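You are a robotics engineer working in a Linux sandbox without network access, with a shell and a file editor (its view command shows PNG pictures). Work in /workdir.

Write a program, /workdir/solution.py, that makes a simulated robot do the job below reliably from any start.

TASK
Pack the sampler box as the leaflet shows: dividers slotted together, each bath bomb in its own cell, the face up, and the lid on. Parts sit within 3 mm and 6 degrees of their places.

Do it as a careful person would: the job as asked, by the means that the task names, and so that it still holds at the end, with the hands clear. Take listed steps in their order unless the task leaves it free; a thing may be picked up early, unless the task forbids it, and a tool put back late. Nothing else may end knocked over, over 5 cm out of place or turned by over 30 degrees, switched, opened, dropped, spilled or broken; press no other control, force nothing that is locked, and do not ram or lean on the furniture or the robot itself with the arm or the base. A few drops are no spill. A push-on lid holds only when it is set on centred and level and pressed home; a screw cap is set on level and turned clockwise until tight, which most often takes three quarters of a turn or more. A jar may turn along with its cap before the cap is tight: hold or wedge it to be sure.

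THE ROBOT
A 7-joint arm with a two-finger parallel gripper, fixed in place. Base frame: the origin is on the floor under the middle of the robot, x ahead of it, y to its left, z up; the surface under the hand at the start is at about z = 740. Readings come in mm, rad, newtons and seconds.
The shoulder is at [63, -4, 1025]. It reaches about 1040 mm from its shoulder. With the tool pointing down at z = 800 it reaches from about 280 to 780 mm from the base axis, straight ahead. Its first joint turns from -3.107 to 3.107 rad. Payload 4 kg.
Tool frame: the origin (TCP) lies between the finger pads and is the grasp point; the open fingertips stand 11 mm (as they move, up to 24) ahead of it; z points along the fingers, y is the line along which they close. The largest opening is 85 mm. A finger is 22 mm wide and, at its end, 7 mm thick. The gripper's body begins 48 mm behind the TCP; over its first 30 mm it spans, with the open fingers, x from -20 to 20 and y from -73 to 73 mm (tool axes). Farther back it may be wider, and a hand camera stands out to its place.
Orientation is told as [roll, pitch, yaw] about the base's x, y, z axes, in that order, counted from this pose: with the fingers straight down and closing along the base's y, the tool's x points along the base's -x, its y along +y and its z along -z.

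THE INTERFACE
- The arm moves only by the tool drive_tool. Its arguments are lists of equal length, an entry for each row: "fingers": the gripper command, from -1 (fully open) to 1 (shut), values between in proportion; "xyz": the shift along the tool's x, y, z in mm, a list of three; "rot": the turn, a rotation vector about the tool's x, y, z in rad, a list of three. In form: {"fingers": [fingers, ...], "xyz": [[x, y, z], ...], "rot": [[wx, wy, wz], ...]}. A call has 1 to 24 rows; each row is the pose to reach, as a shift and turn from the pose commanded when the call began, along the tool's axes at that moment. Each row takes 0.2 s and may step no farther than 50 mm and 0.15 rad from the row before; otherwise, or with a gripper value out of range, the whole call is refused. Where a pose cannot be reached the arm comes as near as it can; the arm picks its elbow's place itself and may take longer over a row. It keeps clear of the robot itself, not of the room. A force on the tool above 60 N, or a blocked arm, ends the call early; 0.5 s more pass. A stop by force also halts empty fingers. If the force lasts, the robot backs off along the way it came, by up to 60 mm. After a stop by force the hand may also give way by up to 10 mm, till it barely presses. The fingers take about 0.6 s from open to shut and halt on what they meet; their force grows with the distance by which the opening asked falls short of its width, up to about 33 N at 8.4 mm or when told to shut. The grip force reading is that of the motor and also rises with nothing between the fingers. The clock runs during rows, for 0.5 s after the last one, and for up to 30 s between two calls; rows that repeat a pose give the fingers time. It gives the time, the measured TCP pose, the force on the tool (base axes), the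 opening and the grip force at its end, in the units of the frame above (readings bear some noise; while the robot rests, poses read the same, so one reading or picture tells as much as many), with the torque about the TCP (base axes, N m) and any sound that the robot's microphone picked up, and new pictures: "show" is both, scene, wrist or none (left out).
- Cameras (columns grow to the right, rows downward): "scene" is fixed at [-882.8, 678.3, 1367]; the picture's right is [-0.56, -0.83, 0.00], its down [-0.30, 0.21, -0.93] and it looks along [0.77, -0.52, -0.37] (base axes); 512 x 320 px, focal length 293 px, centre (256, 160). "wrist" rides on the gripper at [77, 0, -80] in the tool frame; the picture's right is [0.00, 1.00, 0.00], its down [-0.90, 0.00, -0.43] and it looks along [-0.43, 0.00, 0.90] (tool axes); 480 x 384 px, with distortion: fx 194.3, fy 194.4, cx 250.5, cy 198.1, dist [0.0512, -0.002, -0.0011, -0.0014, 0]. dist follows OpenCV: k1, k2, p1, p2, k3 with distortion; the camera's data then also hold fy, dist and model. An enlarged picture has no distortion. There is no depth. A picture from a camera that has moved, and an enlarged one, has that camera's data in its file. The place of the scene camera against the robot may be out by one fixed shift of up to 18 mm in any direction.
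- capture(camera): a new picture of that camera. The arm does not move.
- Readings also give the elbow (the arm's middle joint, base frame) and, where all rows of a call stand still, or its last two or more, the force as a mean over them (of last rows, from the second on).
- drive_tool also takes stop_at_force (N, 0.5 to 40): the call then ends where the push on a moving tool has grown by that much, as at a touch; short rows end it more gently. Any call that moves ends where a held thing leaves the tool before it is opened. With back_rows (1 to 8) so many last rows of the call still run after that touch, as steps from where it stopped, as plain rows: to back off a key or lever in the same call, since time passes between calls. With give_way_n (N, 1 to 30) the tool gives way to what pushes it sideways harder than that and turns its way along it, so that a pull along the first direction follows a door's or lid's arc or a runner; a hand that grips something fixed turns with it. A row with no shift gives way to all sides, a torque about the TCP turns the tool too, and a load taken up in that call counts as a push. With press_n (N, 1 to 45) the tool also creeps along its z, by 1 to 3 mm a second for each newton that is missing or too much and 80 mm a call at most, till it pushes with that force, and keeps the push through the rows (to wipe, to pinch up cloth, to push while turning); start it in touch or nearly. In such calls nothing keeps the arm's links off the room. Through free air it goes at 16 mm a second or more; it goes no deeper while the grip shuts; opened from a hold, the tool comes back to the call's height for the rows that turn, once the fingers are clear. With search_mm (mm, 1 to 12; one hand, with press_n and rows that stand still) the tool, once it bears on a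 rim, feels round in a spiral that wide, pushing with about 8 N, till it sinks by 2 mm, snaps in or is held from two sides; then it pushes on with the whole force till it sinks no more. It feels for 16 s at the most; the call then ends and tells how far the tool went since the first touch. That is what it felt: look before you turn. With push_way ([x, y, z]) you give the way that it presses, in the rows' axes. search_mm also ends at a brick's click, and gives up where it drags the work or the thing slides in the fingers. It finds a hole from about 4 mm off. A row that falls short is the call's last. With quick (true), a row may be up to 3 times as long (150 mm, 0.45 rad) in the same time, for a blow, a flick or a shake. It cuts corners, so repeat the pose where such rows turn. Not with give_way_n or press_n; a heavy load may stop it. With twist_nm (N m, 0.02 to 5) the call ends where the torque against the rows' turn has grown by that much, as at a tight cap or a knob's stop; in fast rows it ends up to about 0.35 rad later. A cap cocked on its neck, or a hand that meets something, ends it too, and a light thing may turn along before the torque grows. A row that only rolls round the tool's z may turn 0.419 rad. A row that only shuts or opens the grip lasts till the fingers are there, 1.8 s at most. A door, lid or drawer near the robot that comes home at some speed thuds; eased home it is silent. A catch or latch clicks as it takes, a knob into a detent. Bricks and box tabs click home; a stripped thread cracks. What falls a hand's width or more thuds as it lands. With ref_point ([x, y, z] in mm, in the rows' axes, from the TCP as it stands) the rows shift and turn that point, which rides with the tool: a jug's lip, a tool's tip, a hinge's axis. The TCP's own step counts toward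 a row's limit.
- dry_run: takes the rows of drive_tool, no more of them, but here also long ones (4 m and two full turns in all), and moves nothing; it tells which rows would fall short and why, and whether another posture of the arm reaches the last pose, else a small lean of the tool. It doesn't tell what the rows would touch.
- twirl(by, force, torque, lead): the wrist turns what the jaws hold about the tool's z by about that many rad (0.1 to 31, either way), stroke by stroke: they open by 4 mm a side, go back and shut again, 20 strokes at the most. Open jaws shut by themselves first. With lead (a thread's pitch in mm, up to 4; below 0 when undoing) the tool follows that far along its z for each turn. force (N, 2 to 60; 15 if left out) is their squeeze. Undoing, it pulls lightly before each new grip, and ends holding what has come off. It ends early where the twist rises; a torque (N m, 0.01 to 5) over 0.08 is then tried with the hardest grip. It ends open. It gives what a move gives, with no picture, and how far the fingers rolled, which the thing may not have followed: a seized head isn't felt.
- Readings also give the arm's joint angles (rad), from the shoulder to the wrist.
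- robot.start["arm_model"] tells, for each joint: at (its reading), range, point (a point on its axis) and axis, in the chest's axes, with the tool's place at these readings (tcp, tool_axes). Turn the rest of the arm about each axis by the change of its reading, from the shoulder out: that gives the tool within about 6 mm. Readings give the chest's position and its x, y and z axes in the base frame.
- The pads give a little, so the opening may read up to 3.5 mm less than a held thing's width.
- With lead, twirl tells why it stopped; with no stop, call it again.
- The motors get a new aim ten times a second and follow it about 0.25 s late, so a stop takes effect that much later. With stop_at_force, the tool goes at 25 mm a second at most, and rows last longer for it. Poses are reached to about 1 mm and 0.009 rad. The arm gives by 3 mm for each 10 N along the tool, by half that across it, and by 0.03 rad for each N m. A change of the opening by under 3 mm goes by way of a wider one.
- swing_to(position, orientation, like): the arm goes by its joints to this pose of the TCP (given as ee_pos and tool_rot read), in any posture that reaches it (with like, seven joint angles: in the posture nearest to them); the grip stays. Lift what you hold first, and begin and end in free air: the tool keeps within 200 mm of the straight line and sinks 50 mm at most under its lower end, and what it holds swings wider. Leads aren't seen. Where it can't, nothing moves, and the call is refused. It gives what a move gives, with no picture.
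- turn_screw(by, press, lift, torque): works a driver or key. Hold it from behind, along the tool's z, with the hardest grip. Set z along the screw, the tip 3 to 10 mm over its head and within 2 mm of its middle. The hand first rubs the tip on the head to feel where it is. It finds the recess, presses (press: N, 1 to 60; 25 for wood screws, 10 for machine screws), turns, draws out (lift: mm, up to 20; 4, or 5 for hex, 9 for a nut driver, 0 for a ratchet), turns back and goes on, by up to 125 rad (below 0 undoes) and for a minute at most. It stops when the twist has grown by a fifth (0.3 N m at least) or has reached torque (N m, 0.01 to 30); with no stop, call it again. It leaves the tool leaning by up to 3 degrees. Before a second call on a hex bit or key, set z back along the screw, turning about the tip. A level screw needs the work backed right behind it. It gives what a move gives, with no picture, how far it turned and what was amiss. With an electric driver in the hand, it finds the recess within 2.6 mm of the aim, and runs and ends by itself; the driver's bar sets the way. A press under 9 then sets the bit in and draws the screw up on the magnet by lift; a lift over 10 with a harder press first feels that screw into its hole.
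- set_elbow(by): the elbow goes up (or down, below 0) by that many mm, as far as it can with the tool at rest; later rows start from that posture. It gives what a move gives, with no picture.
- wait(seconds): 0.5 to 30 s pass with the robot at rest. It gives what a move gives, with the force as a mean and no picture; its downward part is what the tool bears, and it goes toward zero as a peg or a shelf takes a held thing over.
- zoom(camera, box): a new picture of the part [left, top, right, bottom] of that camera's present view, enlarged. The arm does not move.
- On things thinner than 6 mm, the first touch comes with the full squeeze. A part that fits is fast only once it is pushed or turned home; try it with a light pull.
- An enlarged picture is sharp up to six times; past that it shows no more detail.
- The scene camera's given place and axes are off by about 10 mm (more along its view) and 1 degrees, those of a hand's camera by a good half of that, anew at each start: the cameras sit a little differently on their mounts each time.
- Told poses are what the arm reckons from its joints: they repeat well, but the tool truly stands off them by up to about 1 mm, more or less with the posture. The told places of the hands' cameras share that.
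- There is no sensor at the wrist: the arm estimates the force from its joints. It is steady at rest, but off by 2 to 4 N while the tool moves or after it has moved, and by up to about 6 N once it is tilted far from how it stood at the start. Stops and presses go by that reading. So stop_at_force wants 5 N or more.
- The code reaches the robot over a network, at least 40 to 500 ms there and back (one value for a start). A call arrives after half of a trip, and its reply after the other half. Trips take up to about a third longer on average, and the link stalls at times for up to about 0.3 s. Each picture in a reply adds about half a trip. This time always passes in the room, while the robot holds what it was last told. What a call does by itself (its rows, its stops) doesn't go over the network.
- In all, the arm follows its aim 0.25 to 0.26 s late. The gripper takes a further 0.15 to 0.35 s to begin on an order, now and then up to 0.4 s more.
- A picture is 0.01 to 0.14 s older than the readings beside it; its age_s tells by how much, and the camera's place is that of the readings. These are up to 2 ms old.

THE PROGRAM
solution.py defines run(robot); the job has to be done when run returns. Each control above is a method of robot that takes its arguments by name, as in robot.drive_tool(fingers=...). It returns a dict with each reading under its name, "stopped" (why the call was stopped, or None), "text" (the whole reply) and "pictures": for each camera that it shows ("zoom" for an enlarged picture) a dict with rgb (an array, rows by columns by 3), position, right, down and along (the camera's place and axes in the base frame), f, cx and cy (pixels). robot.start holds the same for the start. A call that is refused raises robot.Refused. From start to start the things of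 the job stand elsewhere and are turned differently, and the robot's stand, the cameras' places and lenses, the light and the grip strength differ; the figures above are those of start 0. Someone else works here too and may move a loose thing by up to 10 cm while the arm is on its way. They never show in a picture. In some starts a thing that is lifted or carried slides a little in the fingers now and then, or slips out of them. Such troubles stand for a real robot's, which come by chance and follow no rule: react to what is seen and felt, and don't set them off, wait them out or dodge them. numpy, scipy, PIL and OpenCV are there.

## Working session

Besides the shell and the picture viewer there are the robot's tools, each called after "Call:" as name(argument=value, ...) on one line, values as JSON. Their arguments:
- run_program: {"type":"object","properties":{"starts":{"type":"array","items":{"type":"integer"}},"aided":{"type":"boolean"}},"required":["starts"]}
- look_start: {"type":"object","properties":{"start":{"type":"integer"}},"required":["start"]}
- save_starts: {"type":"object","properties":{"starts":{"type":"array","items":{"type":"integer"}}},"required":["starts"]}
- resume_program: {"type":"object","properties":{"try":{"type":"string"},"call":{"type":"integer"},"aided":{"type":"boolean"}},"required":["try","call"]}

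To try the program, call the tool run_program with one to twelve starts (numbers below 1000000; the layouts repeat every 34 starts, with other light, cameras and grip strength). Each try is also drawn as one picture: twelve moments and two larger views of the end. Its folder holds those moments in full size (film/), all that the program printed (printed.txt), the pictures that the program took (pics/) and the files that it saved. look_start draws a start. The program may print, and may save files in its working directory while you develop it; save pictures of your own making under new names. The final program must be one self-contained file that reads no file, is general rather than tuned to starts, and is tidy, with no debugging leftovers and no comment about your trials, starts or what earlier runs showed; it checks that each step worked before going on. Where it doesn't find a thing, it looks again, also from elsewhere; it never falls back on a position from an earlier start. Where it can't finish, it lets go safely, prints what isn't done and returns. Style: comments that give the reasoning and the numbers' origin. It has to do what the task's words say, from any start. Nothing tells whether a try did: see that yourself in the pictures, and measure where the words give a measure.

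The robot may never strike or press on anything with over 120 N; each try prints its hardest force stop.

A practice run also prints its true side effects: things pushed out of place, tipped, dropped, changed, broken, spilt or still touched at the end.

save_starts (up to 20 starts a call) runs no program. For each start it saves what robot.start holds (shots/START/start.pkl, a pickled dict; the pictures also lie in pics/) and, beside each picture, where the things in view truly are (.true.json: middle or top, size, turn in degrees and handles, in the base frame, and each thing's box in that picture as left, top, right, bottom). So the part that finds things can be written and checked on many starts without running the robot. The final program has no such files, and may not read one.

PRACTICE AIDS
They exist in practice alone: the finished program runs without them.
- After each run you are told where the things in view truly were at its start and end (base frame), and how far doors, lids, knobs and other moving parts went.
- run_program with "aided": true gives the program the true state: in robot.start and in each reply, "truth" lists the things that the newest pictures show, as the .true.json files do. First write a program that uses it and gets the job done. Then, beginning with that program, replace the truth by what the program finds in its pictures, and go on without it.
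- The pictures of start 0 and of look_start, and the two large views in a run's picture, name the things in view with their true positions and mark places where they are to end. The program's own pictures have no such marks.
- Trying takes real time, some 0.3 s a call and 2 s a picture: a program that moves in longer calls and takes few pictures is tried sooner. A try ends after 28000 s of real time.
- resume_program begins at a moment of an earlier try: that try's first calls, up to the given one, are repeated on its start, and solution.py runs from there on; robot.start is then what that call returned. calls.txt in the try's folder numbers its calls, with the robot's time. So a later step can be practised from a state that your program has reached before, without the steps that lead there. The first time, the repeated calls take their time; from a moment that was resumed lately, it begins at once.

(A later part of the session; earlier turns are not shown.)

```bash
cd /workdir && wc -l src/*.py && cat src/a_shapes.py
```

```text
  364 src/a_shapes.py
  240 src/b_vision.py
  235 src/c_arm.py
  610 src/d_job.py
 1449 total
"""Packs the sampler box: teal dividers, gold dividers, three rows of bath bombs, lid.

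Everything is found with the wrist camera: first roughly, in a survey from high up,
then closely, by fitting each part's known outline to a near picture.  The camera's
mount is calibrated on the box's dots.  Each part is measured again in the fingers
before it goes in, and in the box afterwards; a step that failed is done anew.

Units are mm, rad and N.  A pose is a 4x4 matrix in the base frame.
"""
from types import SimpleNamespace

import cv2
import numpy as np
from scipy.ndimage import gaussian_filter1d, map_coordinates
from scipy.optimize import least_squares
from scipy.spatial.transform import Rotation

rad = np.radians
inv = np.linalg.inv
norm = np.linalg.norm


class Mishap(Exception):
    """A step did not work out; the text says how."""


# ---------------------------------------------------------------- geometry

UP = np.array([0.0, 0.0, 1.0])


def wrap(angle, period=2 * np.pi):
    return (angle + period / 2) % period - period / 2


def unit(v):
    return v / norm(v, axis=-1, keepdims=True)


def frame(place=(0, 0, 0), turn=(0, 0, 0)):
    """Pose from a place and a rotation vector."""
    pose = np.eye(4)
    pose[:3, :3] = Rotation.from_rotvec(turn).as_matrix()
    pose[:3, 3] = place
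    return pose


def upright(place, yaw=0.0):
    return frame(place, yaw * UP)


def yaw_of(pose):
    return np.arctan2(pose[..., 1, 0], pose[..., 0, 0])


def tilt_of(pose):
    return np.arccos(np.clip(pose[2, 2], -1, 1))


def apply(pose, points):
    return points @ pose[:3, :3].T + pose[:3, 3]


def shifted(poses, by):
    poses = poses.copy()
    poses[..., :3, 3] += by
    return poses


def apart(a, b):
    """Distance and angle between poses."""
    trace = (a[..., :3, :3] * b[..., :3, :3]).sum((-1, -2))
    return (norm(a[..., :3, 3] - b[..., :3, 3], axis=-1),
            np.arccos(np.clip((trace - 1) / 2, -1, 1)))


def grid(*axes):
    """All combinations of the values, one to a row."""
    return np.stack(np.meshgrid(*axes, indexing='ij'), -1).reshape(-1, len(axes)).astype(float)


def ring(radius, z, count):
    angle = np.arange(count) * 2 * np.pi / count
    return np.c_[radius * np.cos(angle), radius * np.sin(angle), np.full(count, float(z))]


def fourfold(points):
    return np.vstack([apply(upright((0, 0, 0), k * np.pi / 2), points) for k in range(4)])


def hand_poses(rows):
    """Tool poses from rows of x, y, z, heading, pitch, roll.

    With all angles zero the fingers point down and the camera is on the +x side.
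    The heading turns the camera's side about the vertical; a positive pitch swings
    the fingers toward that side, which lifts the camera.
    """
    rows = np.atleast_2d(rows)
    poses = np.tile(np.eye(4), (len(rows), 1, 1))
    turn = Rotation.from_euler('ZYX', rows[:, 3:] * [1, -1, 1])
    poses[:, :3, :3] = turn.as_matrix() * [1, -1, -1]
    poses[:, :3, 3] = rows[:, :3]
    return poses


# ---------------------------------------------------------------- the kit
# Sizes were measured in close pictures.  A part's origin is the middle of its underside.

TABLE = 740.0           # from the robot's description; the calibration refines it
FLOOR, RIM = 4.0, 46.0  # the box's floor and rim above the table
CELL = 56.65            # from one dot on the box's floor to the next
WALL = 84.0             # from the box's middle to the inside of a wall
DIVIDER = 28.0          # a divider's height
LID_TOP, LID_SEAT = 22.0, 28.0  # lid's top face above its edge; that edge above the table

# The dots' colours by cell.  The box's x runs along the purple dots, as do its guides.
DOTS = {(-1, 1): 'pink', (0, 1): 'blue', (1, 1): 'green',
        (-1, 0): 'purple', (0, 0): 'gold', (1, 0): 'purple',
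        (-1, -1): 'green', (0, -1): 'blue', (1, -1): 'pink'}

# Hue (degrees), usual and greatest strength of each colour in the plane of log(R/G) and
# log(B/G), counted from the table's own colour, so that light and colour cast drop out.
# The bath bombs are pastel: what is more vivid than they are is something else.
COLOURS = {'pink': (28, 0.22, 0.75), 'purple': (70, 0.25, 0.9), 'blue': (131, 0.3, 0.75),
           'green': (-148, 0.2, 0.75), 'teal': (176, 0.45, 9), 'gold': (-76, 0.45, 9)}


def block(centre, half, rounding=0.0):
    """An obstacle: a cuboid, grown all round by the rounding."""
    return frame(centre), np.array(half, float), rounding


def square_edges(layer, across, along, z, way):
    """Edge samples on a square's four sides; the layer falls outward (1) or inward (-1)."""
    points = grid([across], along, [z])
    same = np.ones((len(points), 1))
    return layer, fourfold(points), fourfold(same * [way, 0, 0]), fourfold(same * [0, 1, 0])


def dot_edges(cell, colour):
    out = ring(1, 0, 12)
    return colour, 9.8 * out + [*np.multiply(cell, CELL), FLOOR], out, np.cross(UP, out)


def kind(name, **facts):
    """What is known of a kind of thing.

    marks     (colour, points, weight): where that colour shows (+) and where not (-)
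    least     the score of those marks from which it counts as found
    rest      how high above the table it stands at first (pans: 4), and the doubt of that
    yaws      the turns to try when scanning for it
    hull      corners of its convex body, whose outline shows in its colour
    edges     further edges: (layer, points, way in which the layer falls, tangents)
    solids    its body as an obstacle;  balls: the same as spheres, when it is carried
    symmetry  the turn about its axis after which it fits its place again
    skew      the cost of going in at any other turn
    headings  the hand's headings to choose from;  leans: its (pitch, roll)
    hold      the height on its axis that the fingers aim at, and how far short they stop
    width     the opening that is read when it is held; opening, squeeze, release: as asked
    play      how far it may move in the fingers, along and about the tool's axes
    lift      the height by which it is clear of what it stood in
    entry     the height above its place at which it is clear of the box
    drops     for a bath bomb, the heights above its place at which it may be let go
    """
    return SimpleNamespace(**{'name': name, 'hull': None, 'edges': [], 'drops': None, 'skew': np.inf, **facts})


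FIXED = 1e-3  # a doubt so small that a fit leaves that part of a pose alone


def every(step, span=360):
    return rad(np.arange(0, span, step))


BOX = kind(
    'box', yaws=every(4, 180),
    # Half way up between a dot and a bath bomb lying on it: either will do.
    marks=[(colour, ring(4, 12, 3) + [*np.multiply(cell, CELL), 0], 1 / 9)
           for cell, colour in DOTS.items()],
    # The rim, 168 inside and 174 outside, is lit from above: brighter than all around it.
    edges=[square_edges('light', across, np.linspace(-76, 76, 20), RIM, way)
           for across, way in ((WALL, -1), (WALL + 3, 1))],
    solids=[block((x, y, RIM / 2), (1.5 if x else 87, 1.5 if y else 87, RIM / 2))
            for x, y in ((85.5, 0), (-85.5, 0), (0, 85.5), (0, -85.5))]
    # The pairs of posts that guide the teal dividers.
    + [block((x, y, 18), (3.5, 8, 18)) for x, y in grid([-80.5, 80.5], [-CELL / 2, CELL / 2])])
EMPTY_BOX = kind('box', edges=BOX.edges + [dot_edges(*dot) for dot in DOTS.items()])

# The leaflet is an A3 sheet that leans back by 28 degrees over a 420 x 193 base, on two
# ribs.  It is known by its three teal pictures of the lid.  Its solids are grown by
# 8 mm, as it is only seen from afar.
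SHEET = frame((0, -96.5, 3), (rad(62), 0, 0))
SHEET_SIZE = (420.0, 297.0)
LID_PICTURES = np.array([[(-123.5, 84, 0), (-60, 70, 0), (-78, 12, 0), (-141.5, 26, 0)],
                         [(67, 79, 0), (137, 79, 0), (137, 9, 0), (67, 9, 0)],
                         [(33, 159, 0), (80, 148.5, 0), (67.5, 105, 0), (20.5, 115.5, 0)]])


def on_sheet(scale):
    """The lid pictures' corners, drawn toward their middles or pushed away from them."""
    middles = LID_PICTURES.mean(1, keepdims=True)
    points = apply(SHEET, (middles + scale * (LID_PICTURES - middles)).reshape(-1, 3))
    points[:, 2] = np.round(points[:, 2] / 10) * 10  # few heights make for a quick scan
    return points


def sheet_edges(share):
    corners = apply(SHEET, LID_PICTURES)
    sides = (np.roll(corners, -1, 1) - corners).reshape(-1, 3)
    return ('teal', corners.reshape(-1, 3) + share * sides,
            np.cross(SHEET[:3, 2], unit(sides)), unit(sides))


LEAFLET = kind(
    'leaflet', yaws=every(3), marks=[('teal', on_sheet(0.55), 1), ('teal', on_sheet(1.4), -1)],
    edges=[sheet_edges(share) for share in (0.15, 0.3, 0.7, 0.85)],
    solids=[(SHEET @ frame((0, 148.5, 0)), np.array([210, 148.5, 1.5]), 8.0)]
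    + [block((x, 0.165 * z, z), (2, 96.5 - 0.36 * (z - 22), 22), 8.0)
       for x in (-126, 126) for z in range(22, 264, 44)])


def divider(colour):
    """A card 166 x 3 x 28 with bevelled corners.

    The fingers pinch it flat, so the hand can only lean in the card's own plane.
    """
    along = np.linspace(-70, 70, 13)
    return kind(
        colour + ' divider', colour=colour, least=0.18, rest=(FLOOR, 0.5), yaws=every(2, 180),
        marks=[(colour, grid(along, [0], [25]), 0.7),
               (colour, grid(along, [-16, 16], [25]), -1),
               (colour, grid([-80, -77, 77, 80], [0], [25]), 0.3),
               (colour, grid([-92, -89, -86, 86, 89, 92], [0], [25]), -0.4)],
        hull=np.vstack([grid([-x, x], [-1.5, 1.5], [z])
                        for x, z in ((81, 0), (83, 2), (83, 24), (80.5, DIVIDER))]),
        solids=[block((0, 0, 14), (83, 1.5, 14))],
        balls=grid(np.linspace(-76, 76, 9), [0], [7, 21], [7]),
        symmetry=np.pi, headings=every(180), leans=rad(grid(range(-15, 36, 5), [0])),
        hold=(14, 0), width=3, opening=18, squeeze=0, release=14,
        play=(3, 0.7, 1.5, 0.005, 0.01, 0.01), lift=36, entry=46)


def round_bomb(colour):
    """A ball of radius 19 on a small flat; a belt of radius 20 runs round its middle, 17 up.

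    Belt and fingers together are too wide for a cell, so it is held by the fingertips
    3.5 above its middle (from 6 on it pops out), and let go just over the floor.
    """
    return kind(
        colour + ' bath bomb', colour=colour, least=0.45, rest=(2, 3), yaws=[0.0],
        marks=[(colour, ring(13.5, 18, 12), 1), (colour, ring(30, 18, 16), -1)],
        hull=np.vstack([ring(19 * np.cos(a), 17 + 19 * np.sin(a), 36) for a in rad(np.arange(-60, 81, 10))]
                       + [ring(19.9, z, 36) for z in (15.5, 18.5)]),
        solids=[block((0, 0, 17), (0, 0, 0), 20)], balls=np.array([[0, 0, 19, 19.0]]),
        symmetry=rad(15), headings=every(15),
        leans=rad(np.vstack([grid(range(-15, 16, 5), range(-15, 16, 5)),
                             grid(range(20, 61, 8), [-15, 0, 15])])),
        hold=(17, 3.5), width=35.2, opening=48, squeeze=27, release=36,
        play=(3, 0.5, 0.3, FIXED, FIXED, FIXED), lift=15, entry=44, drops=np.arange(3, 15))


TEAL, GOLD = divider('teal'), divider('gold')
ROUND = {colour: round_bomb(colour) for colour in ('pink', 'blue', 'green', 'purple')}

# The face: a straight band of radius 21 and height 10 under a dome that ends at 21.  Only the
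# band gives a hold, and band and fingers are wider than a cell: it is let go over the dividers.
FACE = kind(
    'face bath bomb', colour='gold', least=0.4, rest=(2, 3), yaws=[0.0],
    marks=[('gold', ring(16, 12, 12), 1), ('gold', ring(30, 10, 16), -1)],
    hull=np.vstack([ring(r, z, 36) for r, z in
                    ((21, 0), (21, 10), (18, 14.5), (14, 18), (8, 20.3), (2, 21))]),
    solids=[block((0, 0, 5), (5, 5, 0), 16)], balls=np.array([[0, 0, 16, 16.0]]),
    symmetry=np.pi, skew=25, headings=every(15),
    leans=rad(np.vstack([grid(range(-18, 43, 6), [0])])),
    hold=(4.5, 0), width=41, opening=54, squeeze=31, release=47,
    play=(2, 0.5, 1.5, FIXED, FIXED, FIXED), lift=15, entry=20, drops=np.arange(20, 36))
# Points on the two lenses of its glasses, which lie along its x.
LENSES = np.vstack([ring(r, 18, 4 * r) + [x, 3.8, 0] for r in (2, 4, 6) for x in (-9.3, 9.3)])
FACE_YAW = rad(60)  # of the glasses in the box, as the leaflet draws them

# The lid is 182 square, crossed by ribbons 14.6 wide, and is carried by its bow.
LID = kind(
    'lid', colour='teal', least=0.5, rest=(FLOOR, 2), yaws=every(3, 90),
    marks=[('teal', fourfold(grid([20, 50, 82], [20, 50, 82], [LID_TOP])), 1),
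           ('teal', fourfold(grid([104], [-60, 60], [LID_TOP])), -0.5),
           ('teal', fourfold(grid([35, 60, 85], [0], [LID_TOP])), -0.5)],
    hull=grid([-91, 91], [-91, 91], [0, LID_TOP]),
    edges=[square_edges('teal', 7.3, np.r_[-86:-31:6, 32:87:6], LID_TOP, -1)],
    solids=[block((0, 0, 11), (91, 91, 11)), block((0, 0, 25), (0, 0, 0), 20)],
    balls=grid(np.linspace(-82, 82, 6), np.linspace(-82, 82, 6), [11], [13]),
    symmetry=np.pi / 2, headings=every(45), leans=rad(grid(range(0, 37, 3), [0])),
    hold=(LID_TOP + 3, 0), width=42, opening=62, squeeze=0, release=58,
    play=(4, 4, 4, 0.04, 0.04, 0.04), lift=25, entry=26)


class Thing:
    """One thing on the table, in the hand or in the box."""

    def __init__(self, its_kind, pose, score=1.0):
        self.kind, self.pose, self.score = its_kind, pose, score

    @property
    def place(self):
        return self.pose[:3, 3]

    def bounds(self, margin):
        """Corners of a cuboid around it, with a margin at the sides."""
        x, y, z = self.kind.hull.max(0) if self.kind.hull is not None else (87, 87, RIM)
        return apply(self.pose, grid([-x - margin, x + margin], [-y - margin, y + margin], [0, z]))

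    def solids(self):
        return [(self.pose @ pose, half, rounding) for pose, half, rounding in self.kind.solids]


# The leaflet's steps in their order: the parts of each, posed in the box.
STEPS = [
    [Thing(TEAL, upright((0, side * CELL / 2, FLOOR))) for side in (1, -1)],
    [Thing(GOLD, upright((side * CELL / 2, 0, FLOOR), np.pi / 2)) for side in (1, -1)],
    *[[Thing(ROUND[DOTS[x, y]], upright((x * CELL, y * CELL, FLOOR))) if x or y
       else Thing(FACE, upright((0, 0, FLOOR), FACE_YAW)) for x in (-1, 0, 1)] for y in (1, 0, -1)],
    [Thing(LID, upright((0, 0, LID_SEAT)))]]


# ---------------------------------------------------------------- the hand's shape

CAMERA = np.array([77.0, 0.0, -80.0])  # in the tool frame, from the robot's description


def tip_ahead(gap):
    """How far the fingertips stand ahead of the TCP (found by touching the table)."""
    return np.interp(gap, [20, 42, 60, 85], [24, 22.3, 18.8, 11])


def finger_edges(gap):
    """Points (tool frame) on the fingers' outer edges.

    Measured by pushing a wall with them: each is a pad, 22 x 7, backed from 6 above its
    tip by a spine that is 13.4 wide and brings it to a thickness of 14.
    """
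    def outer(half, thickness, first):
        edge = np.vstack([grid([-half, half], [0], np.arange(0, 30)),
                          grid(np.linspace(-half, half, 7), [0], [0])])
        return (edge + [0, gap / 2 + thickness, first - tip_ahead(gap)]) * [1, 1, -1]

    finger = np.vstack([outer(11, 7, 0), outer(6.7, 10.7, 5.8), outer(6.7, 13.9, 8)])
    return np.vstack([finger, finger * [1, -1, 1]])


def finger_balls(gap, side):
    """Spheres (x, y, z, radius; tool frame) for one finger: pad, spine and linkage."""
    y, tip = gap / 2, tip_ahead(gap)
    pad = grid([-7.5, 7.5], [y + 3.5], tip - np.array([3.5, 14, 25]), [3.5])
    spine = grid([0], [y + 7], tip - np.array([13, 24]), [7])
    links = [[0, y + 10, tip - 42, 14], [0, y + 20, tip - 57, 15],
             [0, 53, -65, 20], [0, 25, -68, 22]]
    return np.vstack([pad, spine, links]) * [1, side, 1, 1]


def hand_balls(gap):
    """The whole hand: fingers, body, camera and cable plug, the last three with 3 mm to spare."""
    body = [[0, 48, -88, 21], [0, -48, -88, 21], [62, 25, -155, 27], [62, -25, -155, 27],
            [82, 0, -92, 31], [55, 0, -105, 23], [-50, 0, -118, 27]]
    return np.vstack([finger_balls(gap, 1), finger_balls(gap, -1), body,
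                      grid([0], [0], range(-105, -320, -35), [49])])
```

```bash
cd /workdir && cat src/b_vision.py
```

```text
# ---------------------------------------------------------------- pictures

class Eyes:
    """What all pictures share: the camera's true seat, the table's colour, the leaflet."""

    def __init__(self):
        self.mount = np.eye(4)   # true camera in the frame of the told one
        self.neutral = np.zeros(2, np.float32)
        self.sheet = None        # pose of the leaflet's sheet, which hides things

    def hidden(self, eye, points):
        """Whether the sheet stands between the eye and the points."""
        if self.sheet is None:
            return np.zeros(np.broadcast(eye, points).shape[:-1], bool)
        to_sheet = inv(self.sheet)
        a, b = apply(to_sheet, eye), apply(to_sheet, points)
        share = a[..., 2:] / (a[..., 2:] - b[..., 2:] + 1e-9)
        hit = a + share * (b - a)
        return ((a[..., 2] * b[..., 2] < 0) & (abs(hit[..., 0]) < SHEET_SIZE[0] / 2)
                & (hit[..., 1] > -10) & (hit[..., 1] < SHEET_SIZE[1]))


def camera_pose(data):
    pose = frame(data['position'])
    u, _, v = np.linalg.svd(np.array([data['right'], data['down'], data['along']]).T)
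    pose[:3, :3] = u @ v  # the told axes are rounded
    return pose


def to_pixels(data, local):
    """Points in the camera's axes to (column, row); OpenCV's lens model."""
    depth = np.maximum(local[..., 2], 1e-3)
    x, y = np.clip(local[..., 0] / depth, -3, 3), np.clip(local[..., 1] / depth, -3, 3)
    if 'dist' in data:
        k1, k2, p1, p2, k3 = data['dist']
        r2 = np.minimum(x * x + y * y, 4)  # the polynomial turns back far outside the picture
        k = 1 + r2 * (k1 + r2 * (k2 + r2 * k3))
        x, y = (x * k + 2 * p1 * x * y + p2 * (r2 + 2 * x * x),
                y * k + 2 * p2 * x * y + p1 * (r2 + 2 * y * y))
    return np.stack([data['cx'] + data['f'] * x, data['cy'] + data.get('fy', data['f']) * y], -1)


class Picture:
    """A wrist picture that can be read at points in space."""

    def __init__(self, eyes, data, hand, gap):
        self.eyes, self.data, self.hand, self.gap = eyes, data, hand, gap
        self.told = camera_pose(data)
        # A light blur takes out the grain; the 8 keeps dark pixels from seeming coloured.
        rgb = cv2.GaussianBlur(data['rgb'].astype(np.float32), (0, 0), 0.6 * max(1, data['f'] / 300))
        self.light = rgb.mean(2) / np.percentile(rgb.mean(2), 80)
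        self.chroma = np.log((rgb[..., [0, 2]] + 8) / (rgb[..., 1:2] + 8))
        self.layers = {}

    @property
    def camera(self):
        return self.told @ self.eyes.mount

    @property
    def eye(self):
        return self.camera[:3, 3]

    def pixels(self, points):
        # The told centre counts from the picture's corner, array indices from a pixel's middle.
        return to_pixels(self.data, apply(inv(self.camera), points)) - 0.5

    def fingers(self):
        """Mask of the pixels that the fingers cover."""
        mask = np.zeros(self.light.shape, np.uint8)
        around = unit(grid([-1, 1], [-1, 1], [-1, 1])) * 1.5
        for side in (1, -1):
            balls = finger_balls(self.gap, side)
            for group in (balls[:6], balls[6:9], balls[8:]):
                shell = (group[:, None, :3] + group[:, None, 3:] * around).reshape(-1, 3)
                corners = np.round(self.pixels(apply(self.hand, shell))).astype(np.int32)
                cv2.fillConvexPoly(mask, cv2.convexHull(corners), 1)
        return mask > 0

    def erase(self, corners):
        """Takes the colour out of a convex body, so that it is not taken for something else."""
        hull = cv2.convexHull(np.round(self.pixels(corners)).astype(np.int32))
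        mask = cv2.fillConvexPoly(np.zeros(self.light.shape, np.uint8), hull, 1)
        self.chroma[mask > 0] = self.eyes.neutral
        self.layers = {}

    def layer(self, name):
        """Brightness, or how much of a colour each pixel has (1 is usual); NaN on the fingers."""
        if name not in self.layers:
            if name == 'light':
                value = self.light.copy()
            else:
                hue, usual, most = COLOURS[name]
                c, s = np.cos(rad(hue)), np.sin(rad(hue))
                chroma = self.chroma - self.eyes.neutral
                # Nothing is left 34 degrees off the hue; neighbouring hues are 36 or more apart.
                strength = chroma @ [c, s] - 1.5 * abs(chroma @ [-s, c])
                value = np.maximum(np.minimum(strength / usual, (most - norm(chroma, axis=-1)) / 0.05), 0)
            value[self.fingers()] = np.nan
            self.layers[name] = value
        return self.layers[name]

    def read(self, name, points):
        """A layer's values at these points; NaN where they are not seen."""
        where = np.moveaxis(self.pixels(points)[..., ::-1], -1, 0)
        value = map_coordinates(self.layer(name), where, order=1, cval=np.nan, prefilter=False)
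        value[self.eyes.hidden(self.eye, points)] = np.nan
        return value


SCAN_STEP = 3.0  # as wide as a divider, so that none falls between the grid's lines


def top_view(pictures, layer, xy, z):
    """A layer mapped onto a level plane; steep and near views count most."""
    points = np.dstack([xy, np.full(xy.shape[:2], z)])
    total, weights = 0.0, 1e-12
    for picture in pictures:
        value = np.minimum(picture.read(layer, points), 1)
        weight = np.isfinite(value) * (100 / norm(points - picture.eye, axis=-1)) ** 6
        total, weights = total + weight * np.nan_to_num(value), weights + weight
    view = (total / weights).astype(np.float32)
    return 0.8 * view + 0.2 * cv2.GaussianBlur(view, (0, 0), 2)  # so that a match peaks in its middle


def scan(pictures, its_kind, middle, radius, count=1):
    """The best matches of a kind's colour marks around a place: (score up to 1, pose)."""
    n = int(radius / SCAN_STEP)
    pad = int(max(norm(points[:, :2], axis=1).max() for _, points, _ in its_kind.marks) / SCAN_STEP) + 1
    axis = np.arange(-n - pad, n + pad + 1) * SCAN_STEP
    xy = np.stack(np.meshgrid(middle[0] + axis, middle[1] + axis, indexing='ij'), -1)
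    views = {key: top_view(pictures, key[0], xy, middle[2] + key[1])
             for key in {(layer, z) for layer, points, _ in its_kind.marks for z in points[:, 2]}}
    best = np.full((2 * n + 1, 2 * n + 1), -1, np.float32)
    best_yaw = np.zeros_like(best)
    for yaw in its_kind.yaws:
        score = np.zeros_like(best)
        for layer, points, weight in its_kind.marks:
            cells = np.round(apply(upright((0, 0, 0), yaw), points) / SCAN_STEP).astype(int) + pad
            for (i, j, _), z in zip(cells, points[:, 2]):
                score += weight / len(points) * views[layer, z][i:i + 2 * n + 1, j:j + 2 * n + 1]
        best_yaw[score > best] = yaw
        best = np.maximum(best, score)
    xy, found = xy[pad:-pad, pad:-pad], []
    for _ in range(count):
        at = np.unravel_index(best.argmax(), best.shape)
        pose = upright((*xy[at], middle[2]), float(best_yaw[at]))
        found.append((float(best[at]), pose))
        # No second match inside this one: blank its body and 22 mm around it.
        half = abs(its_kind.hull).max(0)[:2] if its_kind.hull is not None else np.zeros(2)
        local = (xy - pose[:2, 3]) @ pose[:2, :2]
        best[(abs(local) < half * [1.5, 1] + 18).all(-1)] = -1
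    return found


def outline(picture, corners):
    """Samples on a convex body's outline: points, outward normals and tangents."""
    order = cv2.convexHull(picture.pixels(corners).astype(np.float32), returnPoints=False)[:, 0]
    points, tangents = [], []
    for a, b in zip(corners[order], corners[np.roll(order, -1)]):
        count = int(norm(b - a) / 6) + 1
        points += [a + (b - a) * (k + 0.5) / count for k in range(count)]
        tangents += [unit(b - a)] * count
    points, tangents = np.array(points), np.array(tangents)
    normals = unit(np.cross(points - picture.eye, tangents))
    normals *= np.sign(((points - corners.mean(0)) * normals).sum(1))[:, None]
    return points, normals, tangents


def find_edges(picture, its_kind, pose, reach):
    """Looks for a kind's edges within reach of where the pose puts them.

    Each edge found spans a plane with the eye.  Gives the model's points (its own
    frame), the normals of those planes, the edges' contrast, and how many were in view.
    """
    groups = [(layer, apply(pose, points), way @ pose[:3, :3].T, along @ pose[:3, :3].T)
              for layer, points, way, along in its_kind.edges]
    if its_kind.hull is not None:
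        groups.append((its_kind.colour, *outline(picture, apply(pose, its_kind.hull))))
    # Edges are as soft as the pixels are large, or about 1 mm at the best.
    soft = max(1.0, 1.2 * norm(pose[:3, 3] - picture.eye) / picture.data['f'])
    step = soft / 4
    offsets = np.arange(-int(reach / step) - 4, int(reach / step) + 5) * step
    found, in_view = [], 0
    for layer, points, ways, tangents in groups:
        line = points[:, None] + offsets[:, None] * ways[:, None]
        profile = np.mean([picture.read(layer, line + t * tangents[:, None]) for t in (-0.8, 0, 0.8)], 0)
        seen = np.isfinite(profile).all(1)
        in_view += seen.sum()
        fall = -gaussian_filter1d(np.nan_to_num(profile), 1.6, order=1, mode='nearest') * 4
        peak = fall[:, 3:-3].argmax(1) + 3
        left, top, right = (fall[np.arange(len(peak)), peak + k] for k in (-1, 0, 1))
        good = seen & (top > np.maximum(left, right)) & (top > (0.02 if layer == 'light' else 0.05))
        exact = offsets[peak] + step * (left - right) / (2 * (left - 2 * top + right) - 1e-9)
        planes = unit(np.cross(points + exact[:, None] * ways - picture.eye, tangents))
        contrast = np.minimum(top / (0.12 if layer == 'light' else 0.25), 1)
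        found.append(np.c_[apply(inv(pose), points), planes, contrast][good])
    found = np.vstack(found)
    return found[:, :3], found[:, 3:6], found[:, 6], in_view


def fit(pictures, its_kind, pose, doubt, reaches=(6, 4, 2.5, 1.5, 1.5), axes=None):
    """Refines a pose on the edges in the pictures.

    doubt: how far the pose may be out along and about its own axes, or the given ones.
    Also gives the share of the edge samples in view that lie on the result, in the
    worst picture.
    """
    first, share = pose, 0.0
    turn = np.eye(6) if axes is None else np.kron(np.eye(2), axes.T @ pose[:3, :3])
    stiff = turn.T / np.square(doubt) @ turn
    for reach in reaches:
        edges = [find_edges(picture, its_kind, pose, reach) for picture in pictures]
        points, planes, contrast = (np.concatenate([e[k] for e in edges]) for k in range(3))
        eyes = np.vstack([np.tile(p.eye, (len(e[0]), 1)) for p, e in zip(pictures, edges)])
        if len(points) < 8:
            return first, 0.0
        for _ in range(5):
            miss = ((apply(pose, points) - eyes) * planes).sum(1)
            local = planes @ pose[:3, :3]
            slope = np.c_[local, np.cross(points, local)]
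            # Edges are good to about 0.5 mm; those far off belong to something else.
            weight = contrast / (1 + (miss / (reach / 3)) ** 2) ** 2 / 0.5 ** 2
            moved = inv(first) @ pose
            drift = np.r_[moved[:3, 3], Rotation.from_matrix(moved[:3, :3]).as_rotvec()]
            change = -np.linalg.solve(slope.T * weight @ slope + stiff,
                                      slope.T @ (weight * miss) + stiff @ drift)
            pose = pose @ frame(change[:3], change[3:])
        hits = np.split(abs(miss) < 1.0, np.cumsum([len(e[0]) for e in edges])[:-1])
        share = min(hit.sum() / max(e[3], 12) for hit, e in zip(hits, edges))
    return pose, share


def turn_face(picture, pose):
    """The face's pose, turned so that its lenses lie where the gold is missing; None if they don't show."""
    poses = [upright(pose[:3, 3], yaw) for yaw in every(1)]
    gold = np.nan_to_num(picture.read('gold', np.array([apply(p, LENSES) for p in poses])), nan=1)
    gold = gaussian_filter1d(np.minimum(gold, 1).mean(1), 3, mode='wrap')
    return poses[gold.argmin()] if np.ptp(gold) > 0.25 else None
```

```bash
cd /workdir && cat src/c_arm.py
```

```text
# ---------------------------------------------------------------- the arm

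def told_pose(reply):
    pose = frame(reply['ee_pos'])
    pose[:3, :3] = Rotation.from_euler('xyz', reply['tool_rot']).as_matrix() * [-1, 1, -1]
    return pose


class Arm:
    """Straight moves, the grip and the wrist camera; and which poses the arm can take."""

    def __init__(self, robot, eyes):
        self.robot, self.eyes = robot, eyes
        self.reply = start = robot.start
        self.asked = 85.0  # the opening last asked for
        self.lens = start['pictures']['wrist']
        self.seat = inv(self.pose) @ camera_pose(self.lens)
        chest = frame(start['chest position'])
        chest[:3, :3] = np.transpose(start['chest axes'])
        model = start['arm_model']
        joints = apply(chest, np.array(model['point'] + [model['tcp']]))
        self.shoulder = np.r_[joints[0, :2], joints[1, 2]]
        self.upper, self.fore, self.hand = norm(np.diff(joints[[1, 3, 5, 7]], axis=0), axis=1)

    @property
    def pose(self):
        return told_pose(self.reply)

    @property
    def gap(self):
        return self.reply['finger_gap']

    @property
    def holding(self):
        """Whether something keeps the fingers from closing as asked."""
        return self.gap > self.asked + 1.5 and 'left the tool' not in (self.reply.get('stopped') or '')

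    def azimuth(self, place):
        return np.arctan2(place[..., 1] - self.shoulder[1], place[..., 0] - self.shoulder[0])

    def posture(self, poses):
        """With the elbow up: the margin to the arm's limits (mm or so), and the forearm's spheres."""
        along = poses[:, :3, 2]
        wrist = poses[:, :3, 3] - self.hand * along
        span = norm(wrist - self.shoulder, axis=1, keepdims=True)
        way = (wrist - self.shoulder) / span
        foot = (self.upper ** 2 - self.fore ** 2 + span ** 2) / (2 * span)
        rise = np.sqrt(np.maximum(self.upper ** 2 - foot ** 2, 0))
        elbow = self.shoulder + foot * way + rise * unit(UP - way * way[:, 2:])
        forearm = unit(wrist - elbow)
        bend = np.arccos(np.clip((forearm * along).sum(1), -1, 1))
        hinge = np.cross(forearm, along)
        twist = np.arctan2((hinge * poses[:, :3, 0]).sum(1), -(hinge * poses[:, :3, 1]).sum(1))
        # Keep off the stretched and the folded elbow, the straight wrist and the last two
        # joints' stops (2.04 and 3.05 rad); 200 mm a rad makes the angles comparable.
        margin = np.min([self.upper + self.fore - 7 - span[:, 0], span[:, 0] - 290,
                         200 * (bend - 0.25), 200 * (1.9 - bend), 200 * (2.7 - abs(twist))], 0)
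        return margin, wrist[:, None] + np.array([0, 0.3, 0.6, 1])[:, None] * (elbow - wrist)[:, None]

    def line(self, a, b, step, turn):
        """Poses from a (left out) to b.  The heading never passes the last joint's stop."""
        rows = []
        for pose in (a, b):
            angles = Rotation.from_matrix(pose[:3, :3] * [1, -1, -1]).as_euler('ZYX') * [1, -1, 1]
            ahead = self.azimuth(pose[:3, 3])
            angles[0] = ahead + wrap(angles[0] - ahead)
            rows.append(np.r_[pose[:3, 3], angles])
        change = rows[1] - rows[0]
        count = int(max(norm(change[:3]) / step, abs(change[3:]).sum() / turn)) + 1
        return hand_poses(np.linspace(rows[0], rows[1], count + 1)[1:])

    def drive(self, steps, **options):
        """One call of drive_tool; the steps are poses in the tool's present frame."""
        self.reply = self.robot.drive_tool(
            fingers=[1 - self.asked / 42.5] * len(steps), xyz=steps[:, :3, 3].tolist(),
            rot=Rotation.from_matrix(steps[:, :3, :3]).as_rotvec().tolist(), **options)
        if 'left the tool' in (self.reply['stopped'] or ''):
            raise Mishap('it slipped out of the fingers')

    def move(self, *goals, step=40.0, touch=None):
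        """Goes straight from goal to goal.  With touch (N), tells whether it met something."""
        corners = [self.pose, *goals]
        path = np.vstack([self.line(a, b, step, 0.13) for a, b in zip(corners, corners[1:])])
        path = np.vstack([path, path[-1:]])  # one row more, for the arm to settle
        for first in range(0, len(path), 24):
            part = path[first:first + 24]
            # Counting from the measured pose takes out the arm's standing error as well.
            self.drive(inv(self.pose) @ part, **({'stop_at_force': touch} if touch else {}))
            if self.reply['stopped'] and touch:
                return True
            if self.reply['stopped']:
                raise Mishap('the hand was stopped: ' + self.reply['stopped'])
            distance, angle = apart(self.pose, part[-1])
            if distance > 6 or angle > 0.05:
                raise Mishap('the arm fell short of a pose')
        return False

    def grip(self, opening):
        self.asked = float(np.clip(opening, 0, 85))
        self.drive(np.tile(np.eye(4), (4, 1, 1)))

    def swing(self, goal):
        """Goes by the joints into the plain elbow-up posture; for high, free air only."""
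        angles = Rotation.from_matrix(goal[:3, :3] * [-1, 1, -1]).as_euler('xyz')
        like = [float(self.azimuth(goal[:3, 3])), 0.2, 0, 1.4, 0, 1.1, 0]
        self.reply = self.robot.swing_to(position=goal[:3, 3].tolist(), orientation=angles.tolist(), like=like)

    def raise_elbow(self):
        """The elbow drifts sideways over many moves; posture() counts on its being up."""
        if abs(self.reply['joint angles'][2]) > 0.4:
            self.reply = self.robot.set_elbow(by=200)

    def look(self, points=None):
        """A wrist picture: the whole view, or enlarged to the part that holds the points."""
        if points is None:
            data = self.robot.capture(camera='wrist')['pictures']['wrist']
        else:
            pixels = to_pixels(self.lens, apply(inv(self.pose @ self.seat @ self.eyes.mount), points))
            size = np.array(self.lens['rgb'].shape[1::-1])
            half = size / 2 * np.clip(((np.ptp(pixels, axis=0) + 8) / size).max(), 0.2, 0.95)
            middle = np.clip((pixels.min(0) + pixels.max(0)) / 2, half, size - half)
            box = np.r_[middle - half, middle + half].round().astype(int).tolist()
            data = self.robot.zoom(camera='wrist', box=box)['pictures']['zoom']
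        return Picture(self.eyes, data, self.pose, self.gap)


# ---------------------------------------------------------------- planning

FOREARM = 55.0  # radius of the forearm and wrist, with some to spare
TRAVEL = 62.0   # lowest point of hand and load on the way: clear of the rim (46) and the bow (47)


class Space:
    """The room that the hand, at one opening and with its load, has among the things."""

    def __init__(self, arm, table, things, gap, load=None):
        self.arm, self.table = arm, table
        self.solids = [solid for thing in things for solid in thing.solids()]
        self.balls = hand_balls(gap)
        if load:
            balls = load.kind.balls
            self.balls = np.vstack([self.balls, np.c_[apply(load.pose, balls[:, :3]), balls[:, 3]]])

    def centres(self, poses):
        return self.balls[:, :3] @ poses[:, :3, :3].transpose(0, 2, 1) + poses[:, None, :3, 3]

    def gaps(self, poses):
        """For each pose: the margin to the arm's limits, then each sphere's distance from the nearest thing."""
        margin, forearm = self.arm.posture(poses)
        centres = np.concatenate([self.centres(poses), forearm], 1)
        nearest = centres[..., 2] - self.table
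        for pose, half, rounding in self.solids:
            out = abs((centres - pose[:3, 3]) @ pose[:3, :3]) - half
            inside = np.minimum(out.max(-1), 0)
            nearest = np.minimum(nearest, norm(np.maximum(out, 0), axis=-1) + inside - rounding)
        return np.c_[margin, nearest - np.r_[self.balls[:, 3], [FOREARM] * 4]]

    def cost(self, poses, shifts):
        """Grows as things come near the poses or their shifted copies; infinite at a touch."""
        gaps = np.min([self.gaps(shifted(poses, shift)) for shift in (0, *shifts)], 0)
        # The camera on the far side leaves the last joint the most freedom.
        twist = wrap(yaw_of(poses) - self.arm.azimuth(poses[:, :3, 3]))
        near = np.exp(-np.maximum(gaps, 0) / 5)
        return np.where(gaps.min(1) < -1, np.inf, 3 * near[:, 0] + 0.3 * near.sum(1) + 0.3 * twist ** 2)

    def raised(self, poses):
        lowest = (self.centres(poses)[..., 2] - self.balls[:, 3]).min(1)
        return shifted(poses, np.maximum(self.table + TRAVEL - lowest, 0)[:, None] * UP)

    def free(self, a, b):
        """Whether the line keeps 8 mm off everything, or as much as its ends do."""
        gaps = self.gaps(np.vstack([a[None], self.arm.line(a, b, 12, 0.08)]))
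        wanted = np.minimum(np.r_[0, [8] * (gaps.shape[1] - 1)], min(gaps[0].min(), gaps[-1].min()) - 1)
        return bool((gaps >= wanted).all())

    def route(self, a, b):
        """Corner poses that lead from a to b: up, across and down, or else by way of others."""
        high = self.raised(np.array([a, b]))
        if self.free(a, high[0]) and self.free(*high) and self.free(high[1], b):
            return [*high, b]
        random = np.random.default_rng(0)
        between = self.arm.line(a, b, 5, 0.02)
        vias = between[random.integers(len(between), size=240)]
        spread = random.uniform(0.2, 1, (len(vias), 1))
        vias = shifted(vias, spread * random.normal([0, 0, 50], [130, 130, 90], (len(vias), 3)))
        vias[:, :3, :3] = vias[:, :3, :3] @ Rotation.from_rotvec(
            spread * random.normal(0, 0.2, (len(vias), 3))).as_matrix()
        vias = self.raised(np.vstack([high, vias]))
        vias = vias[self.gaps(vias).min(1) > 8]
        first = [via for via in vias if self.free(a, via)]
        last = [via for via in vias if self.free(via, b)]

        def length(pair):
            return sum(np.dot(apart(p, q), [1, 200]) for p, q in zip((a, *pair), (*pair, b)))

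        for pair in sorted(((p, q) for p in first for q in last), key=length)[:1500]:
            if self.free(*pair):
                return [*pair, b]
        raise Mishap('no free way was found for the hand')


def grips(its_kind, lean):
    """Hand poses in a part's own frame, one for each heading."""
    poses = hand_poses(grid([0], [0], [0], its_kind.headings, lean[:1], lean[1:]))
    height, short = its_kind.hold
    if not short:  # a leaning fingertip, 22 wide, dips its corner toward what is below
        height += 0.8 * 11 * abs(np.sin(lean[0]))
    return shifted(poses, height * UP - (short + tip_ahead(its_kind.width)) * poses[:, :3, 2])


def misfit(its_kind, turns):
    """The cost of a part's going in with these turns about its axis."""
    return np.where(abs(wrap(turns, its_kind.symmetry)) < 0.01, 0, its_kind.skew)


def into_cell(hands, cell, gap, rises, spare):
    """For each hand pose (box frame) and rise: the shift that fits the fingers into a cell, and their play.

    spare: how far the fingers may sink below a pose and still fit.
    """
    points = finger_edges(gap) @ hands[:, :3, :3].transpose(0, 2, 1) + hands[:, None, :3, 3]
    heights = points[:, None, :, 2] + rises[:, None] - spare
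    room = np.empty((2, len(hands), len(rises), 2))
    for axis in (0, 1):
        for k, side in enumerate((-1, 1)):
            face, top = ((WALL, RIM) if cell[axis] == side
                         else ((side * cell[axis] + 0.5) * CELL - 1.5, FLOOR + DIVIDER))
            out = np.where(heights < top, side * points[:, None, :, axis], face - 20)
            room[k, :, :, axis] = face - out.max(2)
    play = room.sum(0)
    margin = np.minimum(play / 2, 0.6)
    shift = np.clip(0, margin - room[0], room[1] - margin)
    return np.dstack([shift, np.broadcast_to(rises, play.shape[:2])]), play.min(2)
```

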